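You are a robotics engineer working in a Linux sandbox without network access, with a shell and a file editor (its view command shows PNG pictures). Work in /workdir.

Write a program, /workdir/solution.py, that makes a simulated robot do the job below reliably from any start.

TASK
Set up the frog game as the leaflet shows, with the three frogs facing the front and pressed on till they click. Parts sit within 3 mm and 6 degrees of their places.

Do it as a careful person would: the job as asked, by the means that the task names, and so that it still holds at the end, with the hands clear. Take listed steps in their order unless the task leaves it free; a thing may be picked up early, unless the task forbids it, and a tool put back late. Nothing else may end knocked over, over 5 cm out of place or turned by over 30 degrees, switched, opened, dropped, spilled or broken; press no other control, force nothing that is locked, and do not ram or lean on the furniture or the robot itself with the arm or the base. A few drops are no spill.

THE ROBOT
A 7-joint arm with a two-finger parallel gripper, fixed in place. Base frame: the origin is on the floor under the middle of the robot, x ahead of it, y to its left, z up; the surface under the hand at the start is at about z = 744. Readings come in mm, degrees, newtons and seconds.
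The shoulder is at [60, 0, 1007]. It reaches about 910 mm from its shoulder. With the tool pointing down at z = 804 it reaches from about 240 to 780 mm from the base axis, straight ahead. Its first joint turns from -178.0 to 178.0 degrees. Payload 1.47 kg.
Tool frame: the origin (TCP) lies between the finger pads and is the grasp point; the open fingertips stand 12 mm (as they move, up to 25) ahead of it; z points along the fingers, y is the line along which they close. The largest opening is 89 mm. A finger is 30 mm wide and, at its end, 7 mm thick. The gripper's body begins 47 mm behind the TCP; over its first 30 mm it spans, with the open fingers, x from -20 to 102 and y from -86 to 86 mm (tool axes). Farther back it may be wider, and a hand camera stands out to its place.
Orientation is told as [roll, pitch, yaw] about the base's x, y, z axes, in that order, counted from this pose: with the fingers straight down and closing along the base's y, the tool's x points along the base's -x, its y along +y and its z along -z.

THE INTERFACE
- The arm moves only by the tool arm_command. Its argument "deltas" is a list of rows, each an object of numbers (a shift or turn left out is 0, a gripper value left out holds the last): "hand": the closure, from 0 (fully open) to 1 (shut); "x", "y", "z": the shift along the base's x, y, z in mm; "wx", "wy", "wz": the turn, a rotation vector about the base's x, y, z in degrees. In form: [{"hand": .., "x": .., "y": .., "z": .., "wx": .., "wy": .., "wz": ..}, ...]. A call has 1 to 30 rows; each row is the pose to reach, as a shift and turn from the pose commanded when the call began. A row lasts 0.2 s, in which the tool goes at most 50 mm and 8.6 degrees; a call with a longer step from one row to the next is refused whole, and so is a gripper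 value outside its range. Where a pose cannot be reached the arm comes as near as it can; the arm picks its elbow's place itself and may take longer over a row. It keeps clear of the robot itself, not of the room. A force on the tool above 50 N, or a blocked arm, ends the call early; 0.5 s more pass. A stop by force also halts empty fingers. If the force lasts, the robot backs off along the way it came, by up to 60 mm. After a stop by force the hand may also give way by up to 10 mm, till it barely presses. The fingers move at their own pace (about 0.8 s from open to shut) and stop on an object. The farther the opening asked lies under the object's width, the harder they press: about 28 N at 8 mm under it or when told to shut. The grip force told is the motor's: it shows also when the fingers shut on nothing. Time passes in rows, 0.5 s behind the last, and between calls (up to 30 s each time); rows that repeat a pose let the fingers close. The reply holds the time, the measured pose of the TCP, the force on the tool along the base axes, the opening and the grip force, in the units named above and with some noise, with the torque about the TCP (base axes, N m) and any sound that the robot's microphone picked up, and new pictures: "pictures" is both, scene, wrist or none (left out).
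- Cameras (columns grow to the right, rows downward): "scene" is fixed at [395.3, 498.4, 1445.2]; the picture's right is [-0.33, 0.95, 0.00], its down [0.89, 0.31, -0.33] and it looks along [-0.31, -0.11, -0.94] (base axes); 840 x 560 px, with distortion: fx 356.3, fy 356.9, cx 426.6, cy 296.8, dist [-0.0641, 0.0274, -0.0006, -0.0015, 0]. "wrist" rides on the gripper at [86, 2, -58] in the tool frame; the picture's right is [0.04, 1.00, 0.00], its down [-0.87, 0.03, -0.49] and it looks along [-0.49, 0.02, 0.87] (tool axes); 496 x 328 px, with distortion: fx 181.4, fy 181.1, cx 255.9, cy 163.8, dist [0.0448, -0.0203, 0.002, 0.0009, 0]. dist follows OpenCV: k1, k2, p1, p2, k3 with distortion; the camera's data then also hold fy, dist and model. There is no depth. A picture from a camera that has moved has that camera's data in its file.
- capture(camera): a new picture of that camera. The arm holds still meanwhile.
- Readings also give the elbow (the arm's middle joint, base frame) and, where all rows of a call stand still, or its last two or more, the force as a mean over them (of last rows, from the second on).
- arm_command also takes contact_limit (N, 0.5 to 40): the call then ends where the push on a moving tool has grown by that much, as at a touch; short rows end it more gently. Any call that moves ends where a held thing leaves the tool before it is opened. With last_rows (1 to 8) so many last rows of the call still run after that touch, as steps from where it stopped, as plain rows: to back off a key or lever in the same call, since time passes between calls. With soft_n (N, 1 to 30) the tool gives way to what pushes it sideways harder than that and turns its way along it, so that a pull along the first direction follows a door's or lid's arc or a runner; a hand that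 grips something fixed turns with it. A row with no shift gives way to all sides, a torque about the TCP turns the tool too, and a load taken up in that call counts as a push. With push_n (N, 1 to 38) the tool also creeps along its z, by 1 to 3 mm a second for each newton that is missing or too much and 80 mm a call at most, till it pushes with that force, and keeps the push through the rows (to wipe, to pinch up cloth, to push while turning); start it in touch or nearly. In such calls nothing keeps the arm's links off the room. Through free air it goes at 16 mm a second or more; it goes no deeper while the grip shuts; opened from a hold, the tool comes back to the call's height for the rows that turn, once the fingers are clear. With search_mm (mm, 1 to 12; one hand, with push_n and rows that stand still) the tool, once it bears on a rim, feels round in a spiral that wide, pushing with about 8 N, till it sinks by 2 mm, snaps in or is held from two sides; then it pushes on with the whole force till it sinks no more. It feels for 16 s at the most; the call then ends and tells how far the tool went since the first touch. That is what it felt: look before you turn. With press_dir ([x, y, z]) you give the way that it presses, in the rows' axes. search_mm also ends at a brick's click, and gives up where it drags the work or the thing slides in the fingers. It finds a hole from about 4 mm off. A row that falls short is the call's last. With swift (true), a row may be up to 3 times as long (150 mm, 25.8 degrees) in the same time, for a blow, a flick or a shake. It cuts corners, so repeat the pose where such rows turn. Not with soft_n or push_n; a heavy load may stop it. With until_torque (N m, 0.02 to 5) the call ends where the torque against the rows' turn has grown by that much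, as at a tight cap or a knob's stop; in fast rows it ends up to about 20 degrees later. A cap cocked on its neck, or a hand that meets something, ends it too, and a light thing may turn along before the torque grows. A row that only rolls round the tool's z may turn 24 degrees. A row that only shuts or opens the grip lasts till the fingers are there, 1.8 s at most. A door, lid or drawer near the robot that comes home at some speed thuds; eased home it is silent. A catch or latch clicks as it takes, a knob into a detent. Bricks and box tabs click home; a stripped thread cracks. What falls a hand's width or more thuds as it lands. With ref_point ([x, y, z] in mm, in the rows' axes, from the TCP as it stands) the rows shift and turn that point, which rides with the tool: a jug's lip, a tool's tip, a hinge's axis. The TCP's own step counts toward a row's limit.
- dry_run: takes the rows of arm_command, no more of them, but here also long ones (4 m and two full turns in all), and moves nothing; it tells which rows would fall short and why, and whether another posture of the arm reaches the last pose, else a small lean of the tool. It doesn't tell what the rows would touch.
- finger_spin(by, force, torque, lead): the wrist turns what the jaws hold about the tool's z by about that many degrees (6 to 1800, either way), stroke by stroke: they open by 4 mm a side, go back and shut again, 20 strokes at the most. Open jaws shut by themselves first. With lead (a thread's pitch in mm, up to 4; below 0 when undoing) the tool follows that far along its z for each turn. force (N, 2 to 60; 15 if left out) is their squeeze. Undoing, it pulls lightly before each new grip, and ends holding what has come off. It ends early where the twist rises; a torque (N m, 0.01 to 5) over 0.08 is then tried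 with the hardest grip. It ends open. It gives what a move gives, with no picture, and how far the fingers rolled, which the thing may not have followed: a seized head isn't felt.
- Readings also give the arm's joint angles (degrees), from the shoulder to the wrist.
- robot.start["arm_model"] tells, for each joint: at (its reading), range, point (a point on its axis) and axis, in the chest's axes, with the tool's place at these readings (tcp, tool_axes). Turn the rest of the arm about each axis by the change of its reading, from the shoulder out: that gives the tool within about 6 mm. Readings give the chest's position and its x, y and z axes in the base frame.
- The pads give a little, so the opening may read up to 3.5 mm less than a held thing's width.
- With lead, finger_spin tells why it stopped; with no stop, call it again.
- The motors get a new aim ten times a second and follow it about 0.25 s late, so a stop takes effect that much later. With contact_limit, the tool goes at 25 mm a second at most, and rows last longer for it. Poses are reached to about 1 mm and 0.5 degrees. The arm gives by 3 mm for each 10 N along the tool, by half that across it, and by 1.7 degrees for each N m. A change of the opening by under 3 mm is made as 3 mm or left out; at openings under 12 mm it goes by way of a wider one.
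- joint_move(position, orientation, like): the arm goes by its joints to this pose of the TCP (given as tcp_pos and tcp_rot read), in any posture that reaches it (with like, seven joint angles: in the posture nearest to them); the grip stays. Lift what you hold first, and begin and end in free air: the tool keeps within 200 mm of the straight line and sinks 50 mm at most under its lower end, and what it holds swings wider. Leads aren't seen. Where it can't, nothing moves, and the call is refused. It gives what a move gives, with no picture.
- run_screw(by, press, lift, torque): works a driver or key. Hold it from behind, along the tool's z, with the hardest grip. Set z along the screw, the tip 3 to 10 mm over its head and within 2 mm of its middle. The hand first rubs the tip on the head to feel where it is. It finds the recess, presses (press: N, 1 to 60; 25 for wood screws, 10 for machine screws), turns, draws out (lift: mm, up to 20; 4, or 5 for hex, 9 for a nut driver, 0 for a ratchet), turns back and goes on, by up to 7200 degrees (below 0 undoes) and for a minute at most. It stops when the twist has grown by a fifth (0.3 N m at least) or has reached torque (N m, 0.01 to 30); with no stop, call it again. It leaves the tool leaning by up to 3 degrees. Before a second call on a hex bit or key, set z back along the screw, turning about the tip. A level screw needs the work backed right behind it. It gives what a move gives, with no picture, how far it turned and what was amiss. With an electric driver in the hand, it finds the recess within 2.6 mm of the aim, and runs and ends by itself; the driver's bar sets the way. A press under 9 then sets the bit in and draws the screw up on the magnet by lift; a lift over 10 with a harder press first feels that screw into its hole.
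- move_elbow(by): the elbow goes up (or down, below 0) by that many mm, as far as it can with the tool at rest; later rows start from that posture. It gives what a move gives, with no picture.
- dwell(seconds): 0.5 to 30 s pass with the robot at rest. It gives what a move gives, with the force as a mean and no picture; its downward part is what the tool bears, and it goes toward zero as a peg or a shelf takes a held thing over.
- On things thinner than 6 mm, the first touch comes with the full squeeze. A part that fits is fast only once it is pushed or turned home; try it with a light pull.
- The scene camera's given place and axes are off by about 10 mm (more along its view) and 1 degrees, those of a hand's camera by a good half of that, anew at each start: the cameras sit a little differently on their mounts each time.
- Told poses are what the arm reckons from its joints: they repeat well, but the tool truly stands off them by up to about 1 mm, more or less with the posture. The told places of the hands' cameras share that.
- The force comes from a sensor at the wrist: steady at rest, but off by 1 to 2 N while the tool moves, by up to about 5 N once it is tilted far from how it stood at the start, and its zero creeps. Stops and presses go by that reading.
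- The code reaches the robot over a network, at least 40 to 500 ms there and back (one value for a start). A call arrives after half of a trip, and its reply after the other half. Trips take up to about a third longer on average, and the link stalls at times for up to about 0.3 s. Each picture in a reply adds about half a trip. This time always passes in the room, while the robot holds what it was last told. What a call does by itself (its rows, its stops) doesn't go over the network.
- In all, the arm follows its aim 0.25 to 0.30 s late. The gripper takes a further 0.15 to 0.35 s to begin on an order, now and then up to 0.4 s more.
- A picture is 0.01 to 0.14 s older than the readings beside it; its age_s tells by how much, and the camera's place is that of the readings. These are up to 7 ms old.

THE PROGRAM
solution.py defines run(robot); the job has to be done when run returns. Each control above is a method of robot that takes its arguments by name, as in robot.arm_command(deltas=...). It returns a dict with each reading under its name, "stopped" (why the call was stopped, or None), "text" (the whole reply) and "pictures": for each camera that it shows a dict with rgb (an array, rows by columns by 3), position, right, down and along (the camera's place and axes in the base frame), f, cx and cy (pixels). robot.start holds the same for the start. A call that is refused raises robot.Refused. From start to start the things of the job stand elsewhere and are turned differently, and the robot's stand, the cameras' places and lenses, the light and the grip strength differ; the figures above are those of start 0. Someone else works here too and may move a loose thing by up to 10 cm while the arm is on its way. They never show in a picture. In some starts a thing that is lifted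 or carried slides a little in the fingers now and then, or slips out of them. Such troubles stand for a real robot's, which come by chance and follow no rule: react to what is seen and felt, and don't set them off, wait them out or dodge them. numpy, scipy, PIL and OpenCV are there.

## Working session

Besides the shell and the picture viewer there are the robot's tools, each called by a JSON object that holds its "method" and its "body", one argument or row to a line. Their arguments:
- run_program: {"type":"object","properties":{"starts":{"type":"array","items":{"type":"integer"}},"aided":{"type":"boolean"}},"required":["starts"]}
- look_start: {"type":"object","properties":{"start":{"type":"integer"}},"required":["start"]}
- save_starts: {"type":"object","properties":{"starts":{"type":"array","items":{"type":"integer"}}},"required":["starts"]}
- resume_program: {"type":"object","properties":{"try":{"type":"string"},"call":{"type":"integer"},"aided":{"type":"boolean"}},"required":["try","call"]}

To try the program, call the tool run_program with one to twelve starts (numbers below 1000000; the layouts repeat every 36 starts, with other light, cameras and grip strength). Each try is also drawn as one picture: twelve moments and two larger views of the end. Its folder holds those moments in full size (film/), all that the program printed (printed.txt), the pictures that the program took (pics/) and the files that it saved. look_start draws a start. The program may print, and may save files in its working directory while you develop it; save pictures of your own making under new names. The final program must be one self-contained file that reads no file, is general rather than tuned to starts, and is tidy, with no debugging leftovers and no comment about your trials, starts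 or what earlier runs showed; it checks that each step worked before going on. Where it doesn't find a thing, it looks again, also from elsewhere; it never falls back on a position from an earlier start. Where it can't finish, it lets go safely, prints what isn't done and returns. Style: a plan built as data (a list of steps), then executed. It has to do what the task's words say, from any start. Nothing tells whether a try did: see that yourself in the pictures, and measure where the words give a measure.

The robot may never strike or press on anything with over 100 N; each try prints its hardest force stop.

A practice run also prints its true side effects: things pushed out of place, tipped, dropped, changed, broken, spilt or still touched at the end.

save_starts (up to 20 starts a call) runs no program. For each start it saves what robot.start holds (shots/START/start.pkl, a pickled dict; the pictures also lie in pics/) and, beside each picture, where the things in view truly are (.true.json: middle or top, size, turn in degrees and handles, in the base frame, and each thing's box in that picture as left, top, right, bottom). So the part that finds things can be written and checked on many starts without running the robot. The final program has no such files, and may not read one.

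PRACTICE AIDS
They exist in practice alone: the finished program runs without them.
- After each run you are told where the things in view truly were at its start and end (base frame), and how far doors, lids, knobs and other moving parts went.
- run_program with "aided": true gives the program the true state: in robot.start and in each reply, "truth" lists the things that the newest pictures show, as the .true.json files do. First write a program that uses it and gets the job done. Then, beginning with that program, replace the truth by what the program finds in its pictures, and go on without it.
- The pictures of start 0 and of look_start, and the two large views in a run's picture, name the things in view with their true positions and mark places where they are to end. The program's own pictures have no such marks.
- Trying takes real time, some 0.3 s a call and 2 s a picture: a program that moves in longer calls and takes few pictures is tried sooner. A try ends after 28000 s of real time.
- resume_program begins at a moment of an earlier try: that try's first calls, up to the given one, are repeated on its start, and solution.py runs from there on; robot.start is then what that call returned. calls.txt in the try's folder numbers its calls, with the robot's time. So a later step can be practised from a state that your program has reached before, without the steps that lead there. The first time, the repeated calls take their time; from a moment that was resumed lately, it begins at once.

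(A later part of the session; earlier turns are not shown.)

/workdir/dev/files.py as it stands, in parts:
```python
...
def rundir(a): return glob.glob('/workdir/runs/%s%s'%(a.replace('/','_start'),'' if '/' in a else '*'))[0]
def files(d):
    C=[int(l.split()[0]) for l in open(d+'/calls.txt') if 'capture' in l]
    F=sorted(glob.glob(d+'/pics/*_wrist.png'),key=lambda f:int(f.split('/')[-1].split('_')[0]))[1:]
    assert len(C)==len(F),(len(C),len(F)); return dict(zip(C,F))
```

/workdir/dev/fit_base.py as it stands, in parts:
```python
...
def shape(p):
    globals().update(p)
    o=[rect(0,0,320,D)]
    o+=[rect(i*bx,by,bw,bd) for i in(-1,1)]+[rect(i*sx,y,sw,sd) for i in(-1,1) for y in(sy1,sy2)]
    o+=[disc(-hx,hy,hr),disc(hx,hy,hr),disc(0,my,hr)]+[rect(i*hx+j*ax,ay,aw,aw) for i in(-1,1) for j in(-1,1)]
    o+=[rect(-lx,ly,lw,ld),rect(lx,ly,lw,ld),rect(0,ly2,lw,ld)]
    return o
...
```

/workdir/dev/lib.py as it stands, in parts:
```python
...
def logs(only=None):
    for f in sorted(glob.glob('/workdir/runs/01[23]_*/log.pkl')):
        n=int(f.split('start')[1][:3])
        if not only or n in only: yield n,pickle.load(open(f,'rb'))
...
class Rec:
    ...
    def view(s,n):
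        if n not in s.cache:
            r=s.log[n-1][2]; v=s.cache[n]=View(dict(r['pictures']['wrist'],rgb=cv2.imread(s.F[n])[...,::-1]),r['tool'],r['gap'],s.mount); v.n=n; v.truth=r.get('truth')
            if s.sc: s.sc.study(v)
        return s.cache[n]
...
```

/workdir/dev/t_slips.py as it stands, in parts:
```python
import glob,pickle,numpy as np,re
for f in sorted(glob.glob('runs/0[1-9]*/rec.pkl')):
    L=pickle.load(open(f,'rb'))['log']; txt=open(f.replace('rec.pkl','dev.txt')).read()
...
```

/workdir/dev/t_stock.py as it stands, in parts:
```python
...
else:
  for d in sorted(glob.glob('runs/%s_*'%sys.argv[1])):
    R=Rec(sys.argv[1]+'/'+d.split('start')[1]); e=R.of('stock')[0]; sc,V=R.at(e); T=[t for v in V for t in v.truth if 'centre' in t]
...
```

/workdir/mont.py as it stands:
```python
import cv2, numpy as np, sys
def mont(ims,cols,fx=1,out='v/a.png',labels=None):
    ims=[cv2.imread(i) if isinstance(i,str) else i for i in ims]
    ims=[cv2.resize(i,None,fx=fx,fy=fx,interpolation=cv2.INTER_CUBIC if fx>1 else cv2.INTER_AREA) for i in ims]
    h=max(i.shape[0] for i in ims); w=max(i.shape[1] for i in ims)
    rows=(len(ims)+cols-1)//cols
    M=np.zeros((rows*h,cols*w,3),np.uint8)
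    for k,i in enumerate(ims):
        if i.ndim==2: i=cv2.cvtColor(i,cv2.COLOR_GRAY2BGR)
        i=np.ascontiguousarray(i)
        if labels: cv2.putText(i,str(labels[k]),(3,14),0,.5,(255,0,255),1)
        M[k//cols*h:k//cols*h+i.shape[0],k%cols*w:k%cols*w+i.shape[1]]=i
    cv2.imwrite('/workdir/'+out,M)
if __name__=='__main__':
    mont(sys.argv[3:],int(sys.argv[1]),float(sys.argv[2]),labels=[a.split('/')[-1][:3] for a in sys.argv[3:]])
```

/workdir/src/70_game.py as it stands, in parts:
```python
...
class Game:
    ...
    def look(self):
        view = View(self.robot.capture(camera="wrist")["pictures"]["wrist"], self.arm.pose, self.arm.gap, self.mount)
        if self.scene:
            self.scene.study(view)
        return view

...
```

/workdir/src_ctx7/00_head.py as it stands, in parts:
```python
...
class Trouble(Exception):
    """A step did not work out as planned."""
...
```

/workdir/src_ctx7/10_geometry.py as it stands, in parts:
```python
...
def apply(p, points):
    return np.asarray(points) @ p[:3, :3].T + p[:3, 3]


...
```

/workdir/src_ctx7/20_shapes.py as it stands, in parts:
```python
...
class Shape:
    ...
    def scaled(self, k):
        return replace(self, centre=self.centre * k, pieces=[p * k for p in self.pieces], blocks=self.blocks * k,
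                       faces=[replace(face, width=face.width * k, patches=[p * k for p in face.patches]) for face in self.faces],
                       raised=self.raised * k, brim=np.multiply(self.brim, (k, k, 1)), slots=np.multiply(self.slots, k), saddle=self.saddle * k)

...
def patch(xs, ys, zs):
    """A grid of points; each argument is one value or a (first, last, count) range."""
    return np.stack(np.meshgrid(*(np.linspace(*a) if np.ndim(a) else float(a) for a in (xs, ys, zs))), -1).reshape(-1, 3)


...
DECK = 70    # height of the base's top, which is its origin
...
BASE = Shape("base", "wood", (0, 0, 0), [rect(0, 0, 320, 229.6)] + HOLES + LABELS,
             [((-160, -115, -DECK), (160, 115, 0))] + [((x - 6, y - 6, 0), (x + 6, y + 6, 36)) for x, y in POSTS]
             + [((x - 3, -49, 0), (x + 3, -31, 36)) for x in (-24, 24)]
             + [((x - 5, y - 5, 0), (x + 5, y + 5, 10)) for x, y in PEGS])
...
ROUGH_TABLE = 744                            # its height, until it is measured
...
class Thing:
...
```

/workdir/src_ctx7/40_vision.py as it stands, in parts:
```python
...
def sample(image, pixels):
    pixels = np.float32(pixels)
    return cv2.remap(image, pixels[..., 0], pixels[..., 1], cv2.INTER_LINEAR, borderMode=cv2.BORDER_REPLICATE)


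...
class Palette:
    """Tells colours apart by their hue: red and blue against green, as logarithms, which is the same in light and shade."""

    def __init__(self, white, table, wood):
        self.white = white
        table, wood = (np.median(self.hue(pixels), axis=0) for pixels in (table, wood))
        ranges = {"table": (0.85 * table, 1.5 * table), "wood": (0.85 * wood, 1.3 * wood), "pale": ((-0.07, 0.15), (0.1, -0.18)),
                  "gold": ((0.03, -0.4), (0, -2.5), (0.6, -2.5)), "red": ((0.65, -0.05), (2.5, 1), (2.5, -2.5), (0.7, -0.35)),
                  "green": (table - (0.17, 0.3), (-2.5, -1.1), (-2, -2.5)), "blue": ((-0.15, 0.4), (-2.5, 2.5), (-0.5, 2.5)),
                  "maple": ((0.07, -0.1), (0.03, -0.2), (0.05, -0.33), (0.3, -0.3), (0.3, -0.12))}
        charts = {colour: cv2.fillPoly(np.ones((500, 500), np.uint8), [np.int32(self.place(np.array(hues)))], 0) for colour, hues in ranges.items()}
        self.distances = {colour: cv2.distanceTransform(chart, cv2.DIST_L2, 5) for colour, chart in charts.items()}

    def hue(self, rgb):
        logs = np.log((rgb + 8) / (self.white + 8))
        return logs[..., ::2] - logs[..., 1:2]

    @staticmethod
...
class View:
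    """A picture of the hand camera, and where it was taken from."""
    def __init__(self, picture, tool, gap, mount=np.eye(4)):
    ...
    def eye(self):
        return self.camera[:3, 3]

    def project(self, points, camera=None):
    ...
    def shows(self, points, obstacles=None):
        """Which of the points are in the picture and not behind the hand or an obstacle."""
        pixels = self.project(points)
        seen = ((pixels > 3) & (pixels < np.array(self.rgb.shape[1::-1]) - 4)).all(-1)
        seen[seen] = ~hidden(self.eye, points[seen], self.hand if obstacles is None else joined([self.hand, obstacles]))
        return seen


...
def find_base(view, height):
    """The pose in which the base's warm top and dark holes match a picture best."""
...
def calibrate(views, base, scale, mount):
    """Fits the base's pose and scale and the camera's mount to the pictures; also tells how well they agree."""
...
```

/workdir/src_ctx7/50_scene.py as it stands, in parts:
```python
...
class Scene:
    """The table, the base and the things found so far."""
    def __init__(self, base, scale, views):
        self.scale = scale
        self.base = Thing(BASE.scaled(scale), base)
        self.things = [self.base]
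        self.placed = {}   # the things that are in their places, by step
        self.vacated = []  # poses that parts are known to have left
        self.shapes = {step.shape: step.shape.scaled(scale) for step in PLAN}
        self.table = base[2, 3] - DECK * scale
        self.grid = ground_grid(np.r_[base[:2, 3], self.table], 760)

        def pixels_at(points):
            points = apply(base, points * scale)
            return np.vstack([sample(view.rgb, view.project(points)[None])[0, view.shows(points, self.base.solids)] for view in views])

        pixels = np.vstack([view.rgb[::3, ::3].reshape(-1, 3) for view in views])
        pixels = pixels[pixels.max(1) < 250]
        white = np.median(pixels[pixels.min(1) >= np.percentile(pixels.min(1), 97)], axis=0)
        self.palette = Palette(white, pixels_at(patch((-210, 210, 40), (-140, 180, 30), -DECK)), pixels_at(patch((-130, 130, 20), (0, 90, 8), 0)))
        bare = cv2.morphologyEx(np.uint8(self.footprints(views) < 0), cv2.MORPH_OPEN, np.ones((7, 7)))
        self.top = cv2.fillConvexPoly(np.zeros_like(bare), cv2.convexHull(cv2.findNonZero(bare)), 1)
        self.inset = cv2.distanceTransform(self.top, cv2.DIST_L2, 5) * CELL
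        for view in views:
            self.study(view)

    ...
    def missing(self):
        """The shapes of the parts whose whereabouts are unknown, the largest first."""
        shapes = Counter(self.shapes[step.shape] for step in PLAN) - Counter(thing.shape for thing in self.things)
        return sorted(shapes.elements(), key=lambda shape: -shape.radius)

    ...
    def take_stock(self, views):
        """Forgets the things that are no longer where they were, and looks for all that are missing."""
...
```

```bash
cd /workdir && python3 - <<'E'
from mont import mont
d='runs/027_start189/pics/'
mont([d+'%03d_wrist.png'%n for n in (3,6,14,26,32,44)],3,1)
E
cat > dev/t_pal.py <<'E'
from dev.lib import *
def first(name):
    d=rundir(name); F=files(d); R=pickle.load(open(d+'/rec.pkl','rb')); log=R['log']
    N=[i+1 for i,l in enumerate(log) if l[0]=='capture']; st=[e for e in R['ev'] if e['kind']=='stock']
    if st: N=st[0]['views']
    V=[View(dict(log[n-1][2]['pictures']['wrist'],rgb=cv2.imread(F[n])[...,::-1]),log[n-1][2]['tool'],log[n-1][2]['gap']) for n in N]
    T=[t for n in N for t in log[n-1][2].get('truth',[]) if 'centre' in t]
    if st:
        m=[e for e in R['ev'] if e['kind']=='mount'][0]; base,scale,mount=st[0]['things'][0][2],m['scale'],m['mount']
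    else:
        base,scale,mount,a=calibrate(V[:1],find_base(V[0],ROUGH_TABLE+DECK),.96,np.eye(4))
        for k in range(2,8): base,scale,mount,a=calibrate(V[:k],base,scale,mount)
        print(base[:3,3],scale,a)
    for v in V: v.camera=v.told@mount
    return V,base,scale,T
def colours(V,base,scale):
    B=Thing(BASE.scaled(scale),base)
    def pixels_at(points):
        points = apply(base, points * scale)
        return np.vstack([sample(view.rgb, view.project(points)[None])[0, view.shows(points, B.solids)] for view in V])
    pixels = np.vstack([view.rgb[::3, ::3].reshape(-1, 3) for view in V]); sat=(pixels.max(1)>=250).mean()
    pixels = pixels[pixels.max(1) < 250]
    white = np.median(pixels[pixels.min(1) >= np.percentile(pixels.min(1), 97)], axis=0)
    t,w=pixels_at(patch((-210, 210, 40), (-140, 180, 30), -DECK)), pixels_at(patch((-130, 130, 20), (0, 90, 8), 0))
    P=Palette(white,t,w)
    return 'white',white,'sat %.3f'%sat,'table',np.median(t,0).round(),np.median(P.hue(t),0),'wood',np.median(w,0).round(),np.median(P.hue(w),0)
if __name__=='__main__':
    for a in sys.argv[1:]:
        for nm in ([a] if '/' in a else [a+'/'+d.split('start')[1] for d in sorted(glob.glob('runs/%s_*'%a))]):
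            print(nm,*colours(*first(nm)[:3]))
E
python3 -m dev.t_pal 027 026
```

```text
027/181 white [236. 234. 216.] sat 0.012 table [ 95. 119. 113.] [-0.22  0.04] wood [171. 130.  89.] [ 0.25 -0.28]
027/182 white [197. 199. 164.] sat 0.000 table [72. 89. 72.] [-0.22  0.01] wood [145. 100.  74.] [ 0.36 -0.1 ]
027/183 white [232. 213. 206.] sat 0.018 table [113. 137. 134.] [-0.29  0.02] wood [159.  99.  72.] [ 0.36 -0.27]
027/184 white [193. 195. 166.] sat 0.000 table [ 96. 125.  98.] [-0.24 -0.04] wood [139.  99.  56.] [ 0.33 -0.38]
027/186 white [217. 224. 193.] sat 0.003 table [114. 152. 118.] [-0.26 -0.09] wood [184. 131.  74.] [ 0.35 -0.4 ]
[294.04   1.7  786.97] 0.9364895499586879 0.16687192118226601
027/189 white [197. 220. 205.] sat 0.063 table [163. 161. 139.] [ 0.16 -0.05] wood [163. 152. 128.] [ 0.18 -0.09]
027/190 white [228. 226. 192.] sat 0.008 table [108. 134. 108.] [-0.22 -0.03] wood [198. 136.  93.] [ 0.35 -0.2 ]
027/192 white [194. 192. 183.] sat 0.001 table [100. 128. 129.] [-0.25  0.06] wood [179. 110.  70.] [ 0.44 -0.37]
027/193 white [222. 200. 190.] sat 0.005 table [ 95. 111.  94.] [-0.25 -0.09] wood [157. 100.  72.] [ 0.32 -0.25]
027/196 white [191. 170. 171.] sat 0.000 table [ 99. 119. 121.] [-0.29  0.03] wood [161. 101.  72.] [ 0.32 -0.32]
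027/198 white [235. 227. 211.] sat 0.009 table [ 90. 121. 104.] [-0.3  -0.07] wood [183. 132.  86.] [ 0.27 -0.33]
027/201 white [243. 237. 228.] sat 0.029 table [ 98. 131. 134.] [-0.3   0.08] wood [208. 140.  96.] [ 0.36 -0.32]
026/158 white [236. 223. 214.] sat 0.015 table [126. 153. 150.] [-0.25  0.03] wood [188. 132.  84.] [ 0.28 -0.4 ]
026/159 white [209. 208. 180.] sat 0.001 table [ 82. 105.  92.] [-0.25  0.03] wood [149. 113.  70.] [ 0.26 -0.3 ]
026/161 white [225. 213. 197.] sat 0.001 table [ 90. 124. 106.] [-0.37 -0.06] wood [138.  99.  66.] [ 0.26 -0.29]
026/163 white [225. 210. 198.] sat 0.002 table [ 98. 117. 104.] [-0.24 -0.04] wood [177. 107.  71.] [ 0.4  -0.32]
026/164 white [231. 207. 196.] sat 0.009 table [117. 142. 120.] [-0.32 -0.1 ] wood [199. 124.  99.] [ 0.35 -0.15]
026/168 white [193. 194. 174.] sat 0.001 table [ 93. 130. 107.] [-0.34 -0.06] wood [162. 118.  72.] [ 0.31 -0.36]
026/169 white [182. 178. 166.] sat 0.000 table [ 95. 117. 112.] [-0.23  0.05] wood [149.  98.  76.] [ 0.37 -0.18]
026/170 white [230. 217. 190.] sat 0.002 table [ 90. 117.  93.] [-0.33 -0.01] wood [165. 110.  63.] [ 0.33 -0.39]
026/174 white [229. 214. 211.] sat 0.008 table [ 89. 108. 108.] [-0.24  0.03] wood [176. 127.  83.] [ 0.25 -0.38]
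026/178 white [208. 206. 184.] sat 0.001 table [ 96. 123. 105.] [-0.27 -0.01] wood [170. 114.  64.] [ 0.37 -0.43]
026/180 white [241. 221. 207.] sat 0.035 table [112. 120. 107.] [-0.17 -0.  ] wood [196. 131. 100.] [ 0.3 -0.2]
026/211 white [223. 215. 199.] sat 0.006 table [115. 136. 128.] [-0.2   0.04] wood [191. 135.  97.] [ 0.29 -0.24]
```

View /workdir/v/a.png

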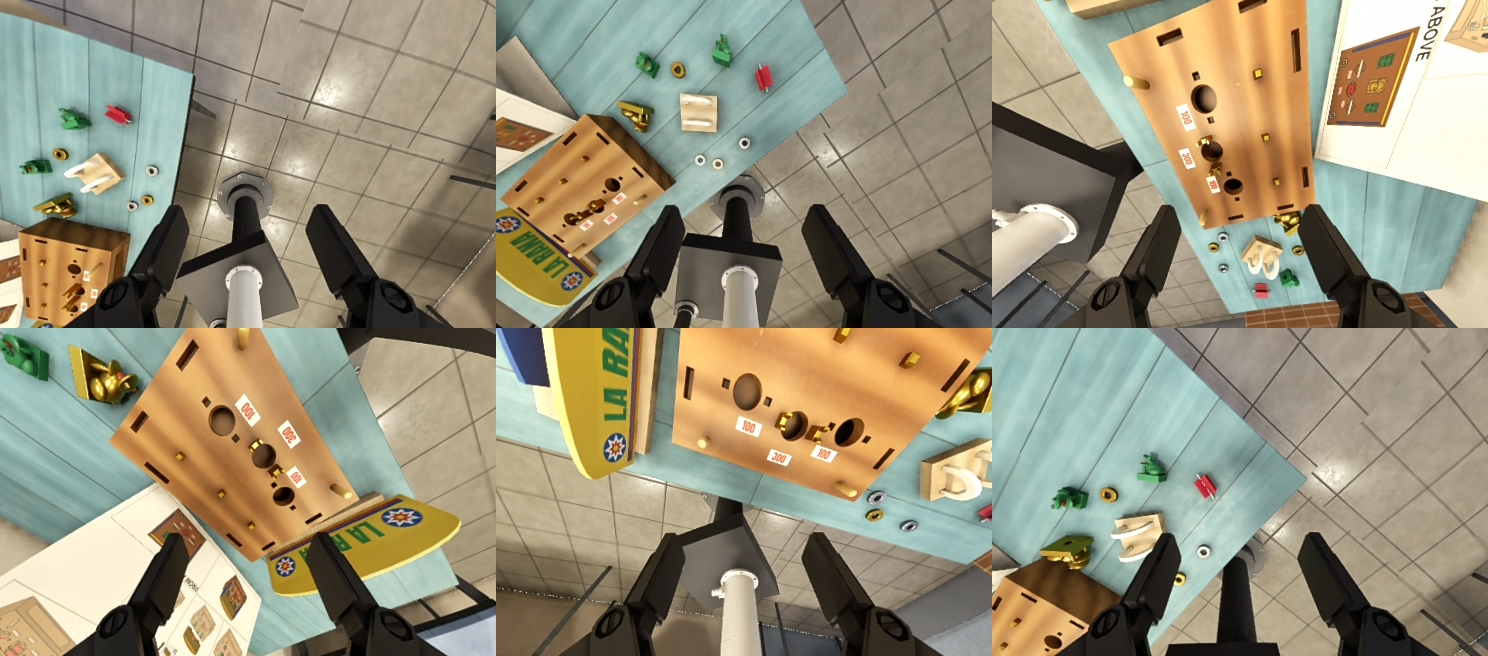

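```bash
cd /workdir && python3 - <<'E'
from dev.ed import sub
sub('dev/t_pal.py',("calibrate(V[:1],find_base(V[0],","calibrate(V[1:2],find_base(V[1],"),("range(2,8): base,scale,mount,a=calibrate(V[:k]","range(3,9): base,scale,mount,a=calibrate(V[1:k]"))
E
python3 -m dev.t_pal 027/189 024 020 018
```

```text
[343.13 435.22 809.74] 0.9887261746866588 0.9831861413043478
027/189 white [197. 220. 205.] sat 0.063 table [145. 164. 149.] [-0.04 -0.  ] wood [206. 149.  84.] [ 0.42 -0.47]
024/144 white [229. 209. 214.] sat 0.006 table [ 97. 116. 104.] [-0.28 -0.07] wood [151. 104.  86.] [ 0.26 -0.21]
024/149 white [221. 220. 203.] sat 0.002 table [ 95. 122. 112.] [-0.26  0.01] wood [164. 111.  83.] [ 0.36 -0.2 ]
024/151 white [240. 231. 216.] sat 0.020 table [ 92. 108. 104.] [-0.21  0.04] wood [154. 108.  75.] [ 0.3  -0.28]
024/152 white [226. 217. 202.] sat 0.001 table [ 94. 125. 122.] [-0.33  0.07] wood [148.  95.  52.] [ 0.38 -0.48]
024/155 white [234. 213. 190.] sat 0.013 table [102. 124. 101.] [-0.28 -0.07] wood [200. 119.  81.] [ 0.41 -0.25]
024/167 white [201. 215. 193.] sat 0.001 table [ 97. 144. 116.] [-0.31 -0.08] wood [168. 125.  97.] [ 0.34 -0.15]
024/172 white [227. 202. 182.] sat 0.046 table [119. 141. 130.] [-0.29  0.03] wood [196. 133. 109.] [ 0.26 -0.08]
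024/173 white [241. 217. 187.] sat 0.039 table [104. 138. 109.] [-0.36 -0.06] wood [210. 135.  86.] [ 0.32 -0.29]
024/175 white [224.  211.  220.5] sat 0.006 table [ 91. 112. 124.] [-0.25  0.08] wood [202. 134. 102.] [ 0.33 -0.3 ]
024/176 white [220. 209. 205.] sat 0.004 table [116. 137. 131.] [-0.22 -0.01] wood [196. 124.  98.] [ 0.38 -0.21]
024/177 white [238. 215. 213.] sat 0.001 table [ 87. 109.  94.] [-0.35 -0.13] wood [166. 100.  67.] [ 0.38 -0.37]
024/179 white [229. 234. 201.] sat 0.006 table [ 98. 124.  91.] [-0.21 -0.11] wood [155. 110.  75.] [ 0.35 -0.21]
020/125 white [230. 210. 193.] sat 0.003 table [ 90. 109.  86.] [-0.29 -0.13] wood [156.  99.  70.] [ 0.35 -0.23]
020/127 white [234. 234. 203.] sat 0.015 table [112. 146. 127.] [-0.26  0.02] wood [186. 133.  88.] [ 0.32 -0.25]
020/128 white [233. 204. 204.] sat 0.005 table [110. 133. 128.] [-0.33 -0.02] wood [189. 106.  81.] [ 0.42 -0.27]
020/131 white [224. 213. 214.] sat 0.003 table [ 97. 126. 112.] [-0.29 -0.09] wood [163. 108.  73.] [ 0.35 -0.38]
020/132 white [231. 226. 198.] sat 0.016 table [100. 119.  93.] [-0.2  -0.07] wood [173. 126.  76.] [ 0.28 -0.34]
020/133 white [215. 205. 183.] sat 0.001 table [ 94. 117. 101.] [-0.27 -0.02] wood [156.  99.  75.] [ 0.38 -0.15]
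020/134 white [219. 204. 204.] sat 0.000 table [ 90. 105. 106.] [-0.24  0.06] wood [148. 101.  66.] [ 0.29 -0.41]
020/136 white [236. 223. 210.] sat 0.015 table [109. 132. 115.] [-0.25 -0.06] wood [172. 116.  94.] [ 0.32 -0.14]
018/108 white [224. 213. 187.] sat 0.002 table [78. 94. 83.] [-0.24  0.05] wood [142.  95.  70.] [ 0.33 -0.15]
018/109 white [234. 233. 207.] sat 0.009 table [ 86. 115. 103.] [-0.27  0.04] wood [178. 139.  88.] [ 0.23 -0.31]
018/111 white [224. 199. 174.] sat 0.004 table [ 99. 111.  95.] [-0.22  0.02] wood [190. 124.  77.] [ 0.29 -0.33]
018/113 white [199. 198. 185.] sat 0.004 table [ 95. 122. 102.] [-0.28 -0.09] wood [182. 125.  77.] [ 0.35 -0.39]
018/114 white [206. 197. 207.] sat 0.001 table [ 77. 111. 118.] [-0.39  0.02] wood [159. 103.  77.] [ 0.36 -0.33]
018/115 white [221. 196. 188.] sat 0.004 table [101. 111. 111.] [-0.21  0.06] wood [191. 116.  79.] [ 0.36 -0.33]
018/116 white [235. 227. 194.] sat 0.022 table [122. 147. 116.] [-0.22 -0.05] wood [182. 124.  96.] [ 0.33 -0.1 ]
018/119 white [205. 216. 215.] sat 0.040 table [131. 163. 161.] [-0.16  0.  ] wood [209. 139. 120.] [ 0.44 -0.14]
018/120 white [226. 216. 203.] sat 0.002 table [ 90. 113. 104.] [-0.26 -0.  ] wood [146. 100.  77.] [ 0.3 -0.2]
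018/129 white [224. 219. 185.] sat 0.004 table [ 92. 128.  96.] [-0.36 -0.09] wood [172. 117.  77.] [ 0.33 -0.25]
018/135 white [222. 223. 211.] sat 0.001 table [ 80. 112. 110.] [-0.33  0.06] wood [152. 113.  81.] [ 0.27 -0.27]
018/142 white [213. 190. 175.] sat 0.000 table [77. 89. 80.] [-0.25  0.02] wood [153.  93.  66.] [ 0.36 -0.24]
```

```bash
cd /workdir && cat > dev/t_pal2.py <<'E'
from dev.t_pal import *
def lh(c): c=np.log(np.asarray(c)+8.); return c[...,::2]-c[...,1:2]
for nm in sys.argv[1:]:
    V,base,scale,T=first(nm); B=Thing(BASE.scaled(scale),base)
    def pixels_at(points):
        points = apply(base, points * scale)
        return np.vstack([sample(cv2.GaussianBlur(view.rgb,(0,0),.6), view.project(points)[None])[0, view.shows(points, B.solids)] for view in V])
    px = np.vstack([view.rgb[::3, ::3].reshape(-1, 3) for view in V]); px=px[px.max(1)<250]
    W=[np.median(px[px.min(1) >= np.percentile(px.min(1), q)], axis=0) for q in (97,99,99.7)]
    Wr=np.median(px[px[:,::2].sum(1) >= np.percentile(px[:,::2].sum(1), 98.5)], axis=0)
    L=pixels_at(np.vstack([patch((x-14,x+14,15),(y-6,y+6,7),0.2) for x,y in ((-60,-59.2),(60,-59.2),(0,-84.3))])); L=L[L.min(1)>np.percentile(L.min(1),60)]; ls=(L.max(1)>=250).mean(); L=L[L.max(1)<250]
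    t=pixels_at(patch((-210, 210, 40), (-140, 180, 30), -DECK)); h=lh(t)-lh(W[1]); cool=(h[:,0]<-.12)&(abs(h[:,1])<.3)
    print(nm,*[lh(w) for w in W],lh(Wr),'lab',np.median(lh(L),0),'%.1f'%ls,'| cool %.2f'%cool.mean(),'%.2f'%np.median(h[:,0]),np.percentile(h[cool,0],(5,25,50,75,95)))
E
python3 -m dev.t_pal2 027/189 018/119 026/180 024/172 024/173 027/201 027/182 027/184 018/114 026/161 027/196 020/132 2>&1 | grep -v Warn
```

```text
[343.13 435.22 809.74] 0.9887261746866588 0.9831861413043478
027/189 [-0.11 -0.07] [ 0.02 -0.09] [ 0.01 -0.09] [ 0.03 -0.11] lab [ 0.08 -0.11] 0.8 | cool 0.69 -0.16 [-0.22 -0.2  -0.18 -0.16 -0.14]
018/119 [-0.05 -0.  ] [ 0.07 -0.03] [0.05 0.02] [ 0.06 -0.03] lab [ 0.09 -0.01] 1.0 | cool 0.89 -0.28 [-0.33 -0.31 -0.29 -0.27 -0.22]
026/180 [ 0.08 -0.06] [ 0.09 -0.06] [ 0.08 -0.06] [ 0.09 -0.06] lab [ 0.11 -0.04] 0.8 | cool 0.57 -0.17 [-0.26 -0.23 -0.21 -0.19 -0.15]
024/172 [ 0.11 -0.1 ] [ 0.1  -0.09] [ 0.08 -0.08] [ 0.11 -0.09] lab [ 0.12 -0.04] 0.7 | cool 0.91 -0.28 [-0.33 -0.31 -0.29 -0.25 -0.19]
024/173 [ 0.1  -0.14] [ 0.1  -0.14] [ 0.09 -0.13] [ 0.1  -0.14] lab [ 0.11 -0.12] 0.8 | cool 0.93 -0.36 [-0.42 -0.39 -0.36 -0.33 -0.27]
027/201 [ 0.02 -0.04] [ 0.02 -0.04] [ 0.02 -0.03] [ 0.02 -0.04] lab [ 0.04 -0.01] 0.9 | cool 0.85 -0.30 [-0.35 -0.32 -0.31 -0.29 -0.25]
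027/182 [-0.01 -0.19] [-0.01 -0.16] [-0.01 -0.14] [-0.01 -0.19] lab [ 0.04 -0.14] 0.0 | cool 0.78 -0.22 [-0.27 -0.25 -0.23 -0.2  -0.17]
027/184 [-0.01 -0.15] [-0.01 -0.15] [-0.01 -0.15] [-0.01 -0.15] lab [ 0.03 -0.16] 0.0 | cool 0.84 -0.24 [-0.29 -0.27 -0.25 -0.22 -0.19]
018/114 [0.04 0.05] [0.04 0.05] [0.04 0.05] [0.04 0.05] lab [0.09 0.04] 0.1 | cool 0.89 -0.38 [-0.45 -0.42 -0.39 -0.35 -0.26]
026/161 [ 0.05 -0.08] [ 0.05 -0.07] [ 0.05 -0.07] [ 0.05 -0.07] lab [ 0.09 -0.08] 0.0 | cool 0.83 -0.37 [-0.44 -0.4  -0.38 -0.34 -0.2 ]
027/196 [0.11 0.01] [0.12 0.04] [0.11 0.04] [0.12 0.03] lab [ 0.15 -0.  ] 0.0 | cool 0.90 -0.29 [-0.35 -0.32 -0.3  -0.27 -0.22]
020/132 [ 0.02 -0.13] [ 0.02 -0.14] [ 0.02 -0.13] [ 0.02 -0.13] lab [ 0.08 -0.14] 0.5 | cool 0.80 -0.19 [-0.24 -0.22 -0.2  -0.18 -0.15]
```

```bash
cd /workdir && python3 - <<'E'
from dev.ed import sub
sub('src/40_vision.py',('''    def __init__(self, white, table, wood):
        self.white = white
        table, wood = (np.median(self.hue(pixels), axis=0) for pixels in (table, wood))
''','''    def __init__(self, anywhere, around_base, on_base):
        """Takes its measure from pixels: the cool ones around the base are the table's, and the brightest of all others are white."""
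        self.white = 0
        table = self.hue(around_base)
        table = table[table[:, 0] < np.percentile(table[:, 0], 25) + 0.1]
        others = anywhere[(anywhere.max(1) < 250) & (self.hue(anywhere)[:, 0] > table[:, 0].max())]
        self.white = np.median(self.hue(others[others.min(1) >= np.percentile(others.min(1), 98)]), axis=0)
        table, wood = np.median(table, axis=0) - self.white, np.median(self.hue(on_base), axis=0)
'''),('''        logs = np.log((rgb + 8) / (self.white + 8))
        return logs[..., ::2] - logs[..., 1:2]
''','''        logs = np.log(rgb + 8)
        return logs[..., ::2] - logs[..., 1:2] - self.white
'''))
sub('src/50_scene.py',('''        pixels = np.vstack([view.rgb[::3, ::3].reshape(-1, 3) for view in views])
        pixels = pixels[pixels.max(1) < 250]
        white = np.median(pixels[pixels.min(1) >= np.percentile(pixels.min(1), 97)], axis=0)
        self.palette = Palette(white, pixels_at(patch((-210, 210, 40), (-140, 180, 30), -DECK)), pixels_at(patch((-130, 130, 20), (0, 90, 8), 0)))
''','''        self.palette = Palette(np.vstack([view.rgb[::3, ::3].reshape(-1, 3) for view in views]),
                               pixels_at(patch((-210, 210, 40), (-140, 180, 30), -DECK)), pixels_at(patch((-130, 130, 20), (0, 90, 8), 0)))
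'''),('''np.ones((7, 7)))
        self.top''','''np.ones((7, 7)))
        if not bare.any():
            raise Trouble("the table is not to be seen")
        self.top'''))
E
cat > dev/t_stock2.py <<'E'
from dev.t_pal import *
from multiprocessing import Pool
def one(nm):
    V,base,scale,T=first(nm); t0=time.time(); sc=Scene(base,scale,V); rat=[]; h=sc.hunt
    def hunt(*a):
        r=h(*a); rat.append((round(r[0][1],2) if r else -1,a[0].name)); return r
    sc.hunt=hunt; sc.take_stock(V)
    E=[(t.shape.name,err(t,T)) for t in sc.things if t.shape.faces]
    return '%s %s %s %s low %s %ds'%(nm,sc.palette.white,[s.name for s in sc.missing()],[e for e in E if e[1]=='?' or float(e[1].split()[0][1:])>3.5],['%.2f %s'%r for r in sorted(rat)[:2]],time.time()-t0)
N=[nm for a in sys.argv[1:] for nm in ([a] if '/' in a else [a+'/'+d.split('start')[1] for d in sorted(glob.glob('runs/%s_*'%a))])]
cv2.setNumThreads(1)
with Pool(2) as p:
    for s in p.imap(one,N): print(s,flush=True)
E
timeout 570 python3 -m dev.t_stock2 027/189 018/119 026/180 020/132 027/182 027/184 027/196 024/172 024/173 027/201
```

```text
027/189 [ 0.04 -0.11] [] [('gold frog', 'd4.5 y0 t102/99')] low ['0.50 gold frog', '0.65 gold ring'] 51s
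018/119 [ 0.08 -0.01] [] [] low ['0.54 gold frog', '0.60 side board'] 46s
026/180 [ 0.09 -0.06] [] [] low ['0.54 gold frog', '0.61 gold ring'] 61s
020/132 [ 0.02 -0.14] [] [] low ['0.62 gold frog', '0.62 green frog'] 58s
027/182 [-0.02 -0.17] [] [] low ['0.59 green frog', '0.62 arch'] 64s
027/184 [-0.01 -0.15] [] [] low ['0.61 paddle wheel', '0.63 arch'] 62s
027/196 [0.11 0.03] [] [('gold frog', 'd4.0 y0 t102/99')] low ['0.47 green frog', '0.52 gold frog'] 61s
024/172 [ 0.1  -0.09] [] [] low ['0.52 gold ring', '0.60 gold frog'] 51s
024/173 [ 0.1  -0.14] [] [] low ['0.51 green frog', '0.67 arch'] 51s
027/201 [ 0.02 -0.04] [] [] low ['0.67 side board', '0.71 gold frog'] 49s
[343.13 435.22 809.74] 0.9887261746866588 0.9831861413043478
```

```bash
cd /workdir; python3 lg.py 027 | grep -v "^189\|Traceback\|File \|  \^" | cut -c1-190 | head -90
```

```text
##### 027_start181
[71] == green frog on the right
[75] pick cost 11.6 lean 31>60 axis y final False width 36.4 gap 50.4
[121] == gold frog in the middle
[140] SEARCH [-1.8, -1.5, 0.0] F [9.5, -3.0, 5.4]
[140] let go: off [ 0.1 -2.3 1.4 -0. -1. -0.5] F [ 9.5 -3. 5.4]
[147] CARRY base [ 0.5 -2. 0.1 -0. -0. -0.1]
[147] hunt gold frog [341. 464. 834.] yaw-36 up 0.52 <err [-0.4 -0.2] top-0.0 y0.3 t1/0>
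[161] == paddle wheel in its cradle
[177] 5 row 2: touch F [-0.2, 0.1, 0.5]
[177] TROUBLE the hand was held up (stopped in row 2: the force on the tool changed by as much as was asked)
[205] LEVEL [0]
[393] == side board on the right
[412] let go: off [ 3.1 0.5 -0.9 -0.2 -1.2 0.1] F [ 0.3 -0.6 -0.2]
[418] == review
[426] wheel tilt [3]
[426] END real 1677s cpu 119s 
##### 027_start182
[72] == green frog on the right
[77] hunt green frog [596. -16. 750.] yaw19 up[ 1. 0. -0.] 0.61 <err [0.1 0.3] top-0.1 y0.0 t91/90>
[77] pick cost 11.6 lean 31>60 axis y final False width 36.4 gap 50.4
[106] 5 row 4: touch F [-0.4, -1.2, 0.3]
[124] == gold frog in the middle
[147] refit/follow_up gold frog [ 0.3 -0.2 0.2 -0. 0. 0.2] 0.35 <err [-0. 0.7] top-0.7 y-0.4 t0/0>
[147] hunt gold frog [309. 450. 819.] yaw-50 up 0.39 <err [-0.2 0.5] top0.2 y-0.3 t1/0>
[159] == paddle wheel in its cradle
[165] pick cost 7.0 lean 30>30 axis y final True width 25.8 gap 39.8
[169] refit/pick paddle wheel [-0.2 0. -0. -0. -0. 0. ] 0.03 <err [-59.7 29.1] top0.1 y1.6 t0/0>
[169] TROUBLE the paddle wheel has moved
[176] refit/follow_up paddle wheel [-0.1 0. 0. -0. -0. -0. ] 0.02 <err [-59.8 29.1] top0.1 y1.6 t0/0>
[176] hunt paddle wheel [475. 460. 747.] yaw165 up 0.84 <err [0. 0.3] top-0.2 y-0.6 t0/0>
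[200] LEVEL [0]
[259] == lower gold ring on the left post
[277] 5 row 14: touch F [-0.2, -0.6, -0.3]
[284] == lower silver ring on the right post
[302] 5 row 15: touch F [-0.5, -0.2, 0.0]
[408] == side board on the right
[428] SEARCH [-1.5, 1.2, -0.9] F [6.0, -10.8, 9.1]
[428] let go: off [ 0.6 0.9 -0.7 -1.6 0.6 -1.2] F [ 6. -10.8 9.1]
[435] == review
[443] wheel tilt [3]
[443] END real 1702s cpu 126s 
##### 027_start183
[35] == green frog on the left
[39] pick cost 11.6 lean 31>60 axis y final False width 37.9 gap 51.9
[88] == green frog on the right
[92] pick cost 16.1 lean 1>1 axis z final False width 47.2 gap 61.2
[108] pick cost 11.4 lean 31>60 axis y final False width 37.9 gap 51.9
[156] == gold frog in the middle
[160] hunt gold frog [669. 409. 768.] yaw-69 up 0.55 <err [ 0.3 -1. ] top-0.1 y-0.6 t0/0>
[177] refit/follow_up gold frog [ 0.4 -1.3 0.1 -0. 0. -0.1] 0.37 <err [-0.4 -1.9] top-1.6 y-0.3 t0/0>
[177] hunt gold frog [440. 478. 835.] yaw-47 up 0.30 <err [-0.3 -2. ] top-1.3 y-1.2 t0/0>
[190] == paddle wheel in its cradle
[217] LEVEL [11]
[390] == side board on the left
[413] SEARCH [-1.3, 1.4, -1.0] F [4.7, 3.1, 4.7]
[413] let go: off [ 0.7 0.4 -1.3 -2. 0.6 -0.5] F [4.7 3.1 4.7]
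[448] == review
[457] wheel tilt [3]
[457] END real 1771s cpu 140s 
##### 027_start184
[35] == green frog on the left
[42] refit/pick green frog [-0.1 -0. 0. -0. 0. -0. ] 0.04 <err [-78.3 -20.1] top-1.2 y5.1 t0/0>
[42] TROUBLE the green frog has moved
[49] refit/follow_up green frog [ 0. 0. -0. 0. -0. -0.] 0.00 <err [-78.3 -20.2] top-1.2 y5.1 t0/0>
[49] hunt green frog [740. 347. 751.] yaw-41 up 0.74 <err [ 1.3 -0.6] top-1.7 y0.9 t0/0>
[54] hunt green frog [739. 347. 752.] yaw-43 up 0.65 <err [ 0.7 -1. ] top-1.4 y-0.8 t0/0>
[61] row 13: the held thing left the tool thud F [0.5, 0.4, 0.1]
[61] TROUBLE it slipped out of the fingers
[61] let go: off [ 1.8 -4. 114.6 0. 0. 0. ] F [0.5 0.4 0.1]
[90] hunt green frog [599. 455. 751.] yaw-7 up 0.65 <err [1.2 0.9] top-1.5 y0.6 t0/0>
[105] 5 row 4: touch F [0.3, -0.5, 0.0]
[161] == gold frog in the middle
[165] pick cost 17.6 lean 2>1 axis y final False width 51.1 gap 65.1
[182] pick cost 11.7 lean 61>31 axis y final False width 51.1 gap 65.1
[216] hunt gold frog [270. 505. 824.] yaw-49 up 0.46 <err [1.3 0.1] top-1.3 y-0.6 t0/0>
[228] == paddle wheel in its cradle
[252] LEVEL [9]
[447] == side board on the right
[460] fit/check_hold 1 [0.3 0.1 0.2 0. 0.2 0.1] 0.57 <err [1.5 0.1] top17.9 y0.2 t0/0>
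[463] FEEL -18.3
[475] == review
[483] wheel tilt [3]
[483] END real 1834s cpu 144s 
##### 027_start186
[37] == green frog on the left
[41] hunt green frog [581. 380. 746.] yaw22 up 0.50 <err [-0.3 -0.7] top0.0 y-1.0 t0/0>
[71] == green frog on the right
[75] hunt green frog [707. 454. 747.] yaw104 up[ 1. 0. -0.] 0.47 <err [-0.4 -0.6] top-0.2 y0.0 t91/90>
[75] pick cost 18.7 lean 30>30 axis z final False width 45.6 gap 59.6
```

{"method": "save_starts", "body": {
  "starts": [1000,1001,1002,1003,1004,1005,1006,1007,1008,1009,1010,1011,1012,1013,1014,1015,1016,1017,1018,1019]
}}

```text
shots/1000: start.pkl, pics/000_scene.true.json, pics/000_wrist.true.json
shots/1001: start.pkl, pics/000_scene.true.json, pics/000_wrist.true.json
shots/1002: start.pkl, pics/000_scene.true.json, pics/000_wrist.true.json
shots/1003: start.pkl, pics/000_scene.true.json, pics/000_wrist.true.json
shots/1004: start.pkl, pics/000_scene.true.json, pics/000_wrist.true.json
shots/1005: start.pkl, pics/000_scene.true.json, pics/000_wrist.true.json
shots/1006: start.pkl, pics/000_scene.true.json, pics/000_wrist.true.json
shots/1007: start.pkl, pics/000_scene.true.json, pics/000_wrist.true.json
shots/1008: start.pkl, pics/000_scene.true.json, pics/000_wrist.true.json
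shots/1009: start.pkl, pics/000_scene.true.json, pics/000_wrist.true.json
shots/1010: start.pkl, pics/000_scene.true.json, pics/000_wrist.true.json
shots/1011: start.pkl, pics/000_scene.true.json, pics/000_wrist.true.json
shots/1012: start.pkl, pics/000_scene.true.json, pics/000_wrist.true.json
shots/1013: start.pkl, pics/000_scene.true.json, pics/000_wrist.true.json
shots/1014: start.pkl, pics/000_scene.true.json, pics/000_wrist.true.json
shots/1015: start.pkl, pics/000_scene.true.json, pics/000_wrist.true.json
shots/1016: start.pkl, pics/000_scene.true.json, pics/000_wrist.true.json
shots/1017: start.pkl, pics/000_scene.true.json, pics/000_wrist.true.json
shots/1018: start.pkl, pics/000_scene.true.json, pics/000_wrist.true.json
shots/1019: start.pkl, pics/000_scene.true.json, pics/000_wrist.true.json
```

```bash
cd /workdir && for s in 186 190 192 193 196 198 201; do python3 lg.py 027/$s 2>/dev/null | grep -E "####|TROUBLE|CARRY|HOLD|FEEL|wheel tilt|DRAG|NOWAY|POSTURE|OOR|hunt.* 0\.[0-3][0-9] " | cut -c1-170; echo "-- $s"; done
```

```text
##### 027_start186
[163] hunt gold frog [432. 518. 816.] yaw-30 up 0.38 <err [-0.1 -1. ] top-1.4 y1.3 t0/0>
[431] wheel tilt [3]
-- 186
##### 027_start190
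[163] hunt gold frog [318. 511. 840.] yaw-28 up 0.37 <err [ 0.8 -0.1] top-0.0 y-0.7 t0/0>
[443] wheel tilt [4]
-- 190
##### 027_start192
[217] hunt gold frog [ 518. -165. 825.] yaw-113 up 0.26 <err [ 0.2 -0.3] top-0.4 y-0.9 t1/0>
[305] FEEL -1.7
[445] FEEL -7.8
[491] wheel tilt [3]
-- 192
##### 027_start193
[152] TROUBLE it slipped out of the fingers
[213] TROUBLE it slipped out of the fingers
[329] FEEL -1.9
[463] HOLD True [-1.5 -0.3 -1.8 0. 1.3 -0.2] <err [ 1.7 -0.3] top5.9 y-0.7 t1/0>
[466] FEEL -4.6
[532] OOR F [0.1, -0.3, 0.1]
[546] wheel tilt [4]
-- 193
##### 027_start196
[153] TROUBLE it slipped out of the fingers
[226] CARRY base [-1.5 3.2 0.3 0. -0. 0.3]
[262] HOLD True [ 0.5 1.2 2.3 0.6 0. -0. ] <err [-0.1 0.5] top0.6 y0.3 t1/1>
[285] CARRY base [-0.2 -2.2 0.2 0. 0. -0. ]
[293] HOLD False [0. 0. 0. 0. 0. 0.] <err [-0.9 -0.4] top-1.0 y0.3 t0/0>
[293] TROUBLE the gold frog has shifted in the fingers
[304] CARRY base [ 0. -5.9 0.1 0. 0. 0.1]
[313] HOLD True [ 0.3 -0.1 2.1 0.9 -0. -0. ] <err [0.1 0.8] top1.6 y0.5 t1/1>
[322] hunt gold frog [430. 313. 837.] yaw-31 up 0.38 <err [-0.2 0.2] top-0.3 y0.7 t0/0>
[440] CARRY base [ 0.3 1.6 0. -0. 0. 0. ]
[463] CARRY base [-1.7 -1.1 0.1 -0. 0. -0.1]
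[484] CARRY base [ 1.7 0.7 0. -0. 0. 0.1]
[504] CARRY base [-1.6 -1.1 0.1 -0. 0. -0.1]
[524] CARRY base [ 1.8 -0.6 -0. 0. 0. 0.2]
[578] TROUBLE it slipped out of the fingers
[626] CARRY base [-2. -0.5 0. -0. -0. -0. ]
[629] FEEL -11.9
[648] CARRY base [ 1.6 0.9 0. 0. 0. -0. ]
[650] wheel tilt [8]
-- 196
##### 027_start198
[141] hunt gold frog [469. 358. 830.] yaw-78 up 0.39 <err [1. 0.5] top-1.5 y-1.1 t0/0>
[406] wheel tilt [5]
-- 198
##### 027_start201
[230] TROUBLE the hand was held up (stopped in row 2: the force on the tool changed by as much as was asked)
[307] FEEL -2.1
[327] TROUBLE it slipped out of the fingers
[488] TROUBLE it slipped out of the fingers
[581] wheel tilt [4]
-- 201
```

{"method": "save_starts", "body": {
  "starts": [1020,1021,1022,1023,1024,1025,1026,1027,1028,1029,1030,1031,1032,1033,1034,1035,1036,1037,1038,1039]
}}

```text
shots/1020: start.pkl, pics/000_scene.true.json, pics/000_wrist.true.json
shots/1021: start.pkl, pics/000_scene.true.json, pics/000_wrist.true.json
shots/1022: start.pkl, pics/000_scene.true.json, pics/000_wrist.true.json
shots/1023: start.pkl, pics/000_scene.true.json, pics/000_wrist.true.json
shots/1024: start.pkl, pics/000_scene.true.json, pics/000_wrist.true.json
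shots/1025: start.pkl, pics/000_scene.true.json, pics/000_wrist.true.json
shots/1026: start.pkl, pics/000_scene.true.json, pics/000_wrist.true.json
shots/1027: start.pkl, pics/000_scene.true.json, pics/000_wrist.true.json
shots/1028: start.pkl, pics/000_scene.true.json, pics/000_wrist.true.json
shots/1029: start.pkl, pics/000_scene.true.json, pics/000_wrist.true.json
shots/1030: start.pkl, pics/000_scene.true.json, pics/000_wrist.true.json
shots/1031: start.pkl, pics/000_scene.true.json, pics/000_wrist.true.json
shots/1032: start.pkl, pics/000_scene.true.json, pics/000_wrist.true.json
shots/1033: start.pkl, pics/000_scene.true.json, pics/000_wrist.true.json
shots/1034: start.pkl, pics/000_scene.true.json, pics/000_wrist.true.json
shots/1035: start.pkl, pics/000_scene.true.json, pics/000_wrist.true.json
shots/1036: start.pkl, pics/000_scene.true.json, pics/000_wrist.true.json
shots/1037: start.pkl, pics/000_scene.true.json, pics/000_wrist.true.json
shots/1038: start.pkl, pics/000_scene.true.json, pics/000_wrist.true.json
shots/1039: start.pkl, pics/000_scene.true.json, pics/000_wrist.true.json
```

{"method": "save_starts", "body": {
  "starts": [1040,1041,1042,1043,1044,1045,1046,1047,1048,1049,1050,1051,1052,1053,1054,1055,1056,1057,1058,1059]
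}}

```text
shots/1040: start.pkl, pics/000_scene.true.json, pics/000_wrist.true.json
shots/1041: start.pkl, pics/000_scene.true.json, pics/000_wrist.true.json
shots/1042: start.pkl, pics/000_scene.true.json, pics/000_wrist.true.json
shots/1043: start.pkl, pics/000_scene.true.json, pics/000_wrist.true.json
shots/1044: start.pkl, pics/000_scene.true.json, pics/000_wrist.true.json
shots/1045: start.pkl, pics/000_scene.true.json, pics/000_wrist.true.json
shots/1046: start.pkl, pics/000_scene.true.json, pics/000_wrist.true.json
shots/1047: start.pkl, pics/000_scene.true.json, pics/000_wrist.true.json
shots/1048: start.pkl, pics/000_scene.true.json, pics/000_wrist.true.json
shots/1049: start.pkl, pics/000_scene.true.json, pics/000_wrist.true.json
shots/1050: start.pkl, pics/000_scene.true.json, pics/000_wrist.true.json
shots/1051: start.pkl, pics/000_scene.true.json, pics/000_wrist.true.json
shots/1052: start.pkl, pics/000_scene.true.json, pics/000_wrist.true.json
shots/1053: start.pkl, pics/000_scene.true.json, pics/000_wrist.true.json
shots/1054: start.pkl, pics/000_scene.true.json, pics/000_wrist.true.json
shots/1055: start.pkl, pics/000_scene.true.json, pics/000_wrist.true.json
shots/1056: start.pkl, pics/000_scene.true.json, pics/000_wrist.true.json
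shots/1057: start.pkl, pics/000_scene.true.json, pics/000_wrist.true.json
shots/1058: start.pkl, pics/000_scene.true.json, pics/000_wrist.true.json
shots/1059: start.pkl, pics/000_scene.true.json, pics/000_wrist.true.json
```

{"method": "save_starts", "body": {
  "starts": [1060,1061,1062,1063,1064,1065,1066,1067,1068,1069,1070,1071,1072,1073,1074,1075,1076,1077,1078,1079]
}}

```text
shots/1060: start.pkl, pics/000_scene.true.json, pics/000_wrist.true.json
shots/1061: start.pkl, pics/000_scene.true.json, pics/000_wrist.true.json
shots/1062: start.pkl, pics/000_scene.true.json, pics/000_wrist.true.json
shots/1063: start.pkl, pics/000_scene.true.json, pics/000_wrist.true.json
shots/1064: start.pkl, pics/000_scene.true.json, pics/000_wrist.true.json
shots/1065: start.pkl, pics/000_scene.true.json, pics/000_wrist.true.json
shots/1066: start.pkl, pics/000_scene.true.json, pics/000_wrist.true.json
shots/1067: start.pkl, pics/000_scene.true.json, pics/000_wrist.true.json
shots/1068: start.pkl, pics/000_scene.true.json, pics/000_wrist.true.json
shots/1069: start.pkl, pics/000_scene.true.json, pics/000_wrist.true.json
shots/1070: start.pkl, pics/000_scene.true.json, pics/000_wrist.true.json
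shots/1071: start.pkl, pics/000_scene.true.json, pics/000_wrist.true.json
shots/1072: start.pkl, pics/000_scene.true.json, pics/000_wrist.true.json
shots/1073: start.pkl, pics/000_scene.true.json, pics/000_wrist.true.json
shots/1074: start.pkl, pics/000_scene.true.json, pics/000_wrist.true.json
shots/1075: start.pkl, pics/000_scene.true.json, pics/000_wrist.true.json
shots/1076: start.pkl, pics/000_scene.true.json, pics/000_wrist.true.json
shots/1077: start.pkl, pics/000_scene.true.json, pics/000_wrist.true.json
shots/1078: start.pkl, pics/000_scene.true.json, pics/000_wrist.true.json
shots/1079: start.pkl, pics/000_scene.true.json, pics/000_wrist.true.json
```

{"method": "save_starts", "body": {
  "starts": [1080,1081,1082,1083,1084,1085,1086,1087,1088,1089,1090,1091,1092,1093,1094,1095,1096,1097,1098,1099]
}}

```text
shots/1080: start.pkl, pics/000_scene.true.json, pics/000_wrist.true.json
shots/1081: start.pkl, pics/000_scene.true.json, pics/000_wrist.true.json
shots/1082: start.pkl, pics/000_scene.true.json, pics/000_wrist.true.json
shots/1083: start.pkl, pics/000_scene.true.json, pics/000_wrist.true.json
shots/1084: start.pkl, pics/000_scene.true.json, pics/000_wrist.true.json
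shots/1085: start.pkl, pics/000_scene.true.json, pics/000_wrist.true.json
shots/1086: start.pkl, pics/000_scene.true.json, pics/000_wrist.true.json
shots/1087: start.pkl, pics/000_scene.true.json, pics/000_wrist.true.json
shots/1088: start.pkl, pics/000_scene.true.json, pics/000_wrist.true.json
shots/1089: start.pkl, pics/000_scene.true.json, pics/000_wrist.true.json
shots/1090: start.pkl, pics/000_scene.true.json, pics/000_wrist.true.json
shots/1091: start.pkl, pics/000_scene.true.json, pics/000_wrist.true.json
shots/1092: start.pkl, pics/000_scene.true.json, pics/000_wrist.true.json
shots/1093: start.pkl, pics/000_scene.true.json, pics/000_wrist.true.json
shots/1094: start.pkl, pics/000_scene.true.json, pics/000_wrist.true.json
shots/1095: start.pkl, pics/000_scene.true.json, pics/000_wrist.true.json
shots/1096: start.pkl, pics/000_scene.true.json, pics/000_wrist.true.json
shots/1097: start.pkl, pics/000_scene.true.json, pics/000_wrist.true.json
shots/1098: start.pkl, pics/000_scene.true.json, pics/000_wrist.true.json
shots/1099: start.pkl, pics/000_scene.true.json, pics/000_wrist.true.json
```

{"method": "save_starts", "body": {
  "starts": [1100,1101,1102,1103,1104,1105,1106,1107,1108,1109,1110,1111,1112,1113,1114,1115,1116,1117,1118,1119]
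}}

```text
shots/1100: start.pkl, pics/000_scene.true.json, pics/000_wrist.true.json
shots/1101: start.pkl, pics/000_scene.true.json, pics/000_wrist.true.json
shots/1102: start.pkl, pics/000_scene.true.json, pics/000_wrist.true.json
shots/1103: start.pkl, pics/000_scene.true.json, pics/000_wrist.true.json
shots/1104: start.pkl, pics/000_scene.true.json, pics/000_wrist.true.json
shots/1105: start.pkl, pics/000_scene.true.json, pics/000_wrist.true.json
shots/1106: start.pkl, pics/000_scene.true.json, pics/000_wrist.true.json
shots/1107: start.pkl, pics/000_scene.true.json, pics/000_wrist.true.json
shots/1108: start.pkl, pics/000_scene.true.json, pics/000_wrist.true.json
shots/1109: start.pkl, pics/000_scene.true.json, pics/000_wrist.true.json
shots/1110: start.pkl, pics/000_scene.true.json, pics/000_wrist.true.json
shots/1111: start.pkl, pics/000_scene.true.json, pics/000_wrist.true.json
shots/1112: start.pkl, pics/000_scene.true.json, pics/000_wrist.true.json
shots/1113: start.pkl, pics/000_scene.true.json, pics/000_wrist.true.json
shots/1114: start.pkl, pics/000_scene.true.json, pics/000_wrist.true.json
shots/1115: start.pkl, pics/000_scene.true.json, pics/000_wrist.true.json
shots/1116: start.pkl, pics/000_scene.true.json, pics/000_wrist.true.json
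shots/1117: start.pkl, pics/000_scene.true.json, pics/000_wrist.true.json
shots/1118: start.pkl, pics/000_scene.true.json, pics/000_wrist.true.json
shots/1119: start.pkl, pics/000_scene.true.json, pics/000_wrist.true.json
```

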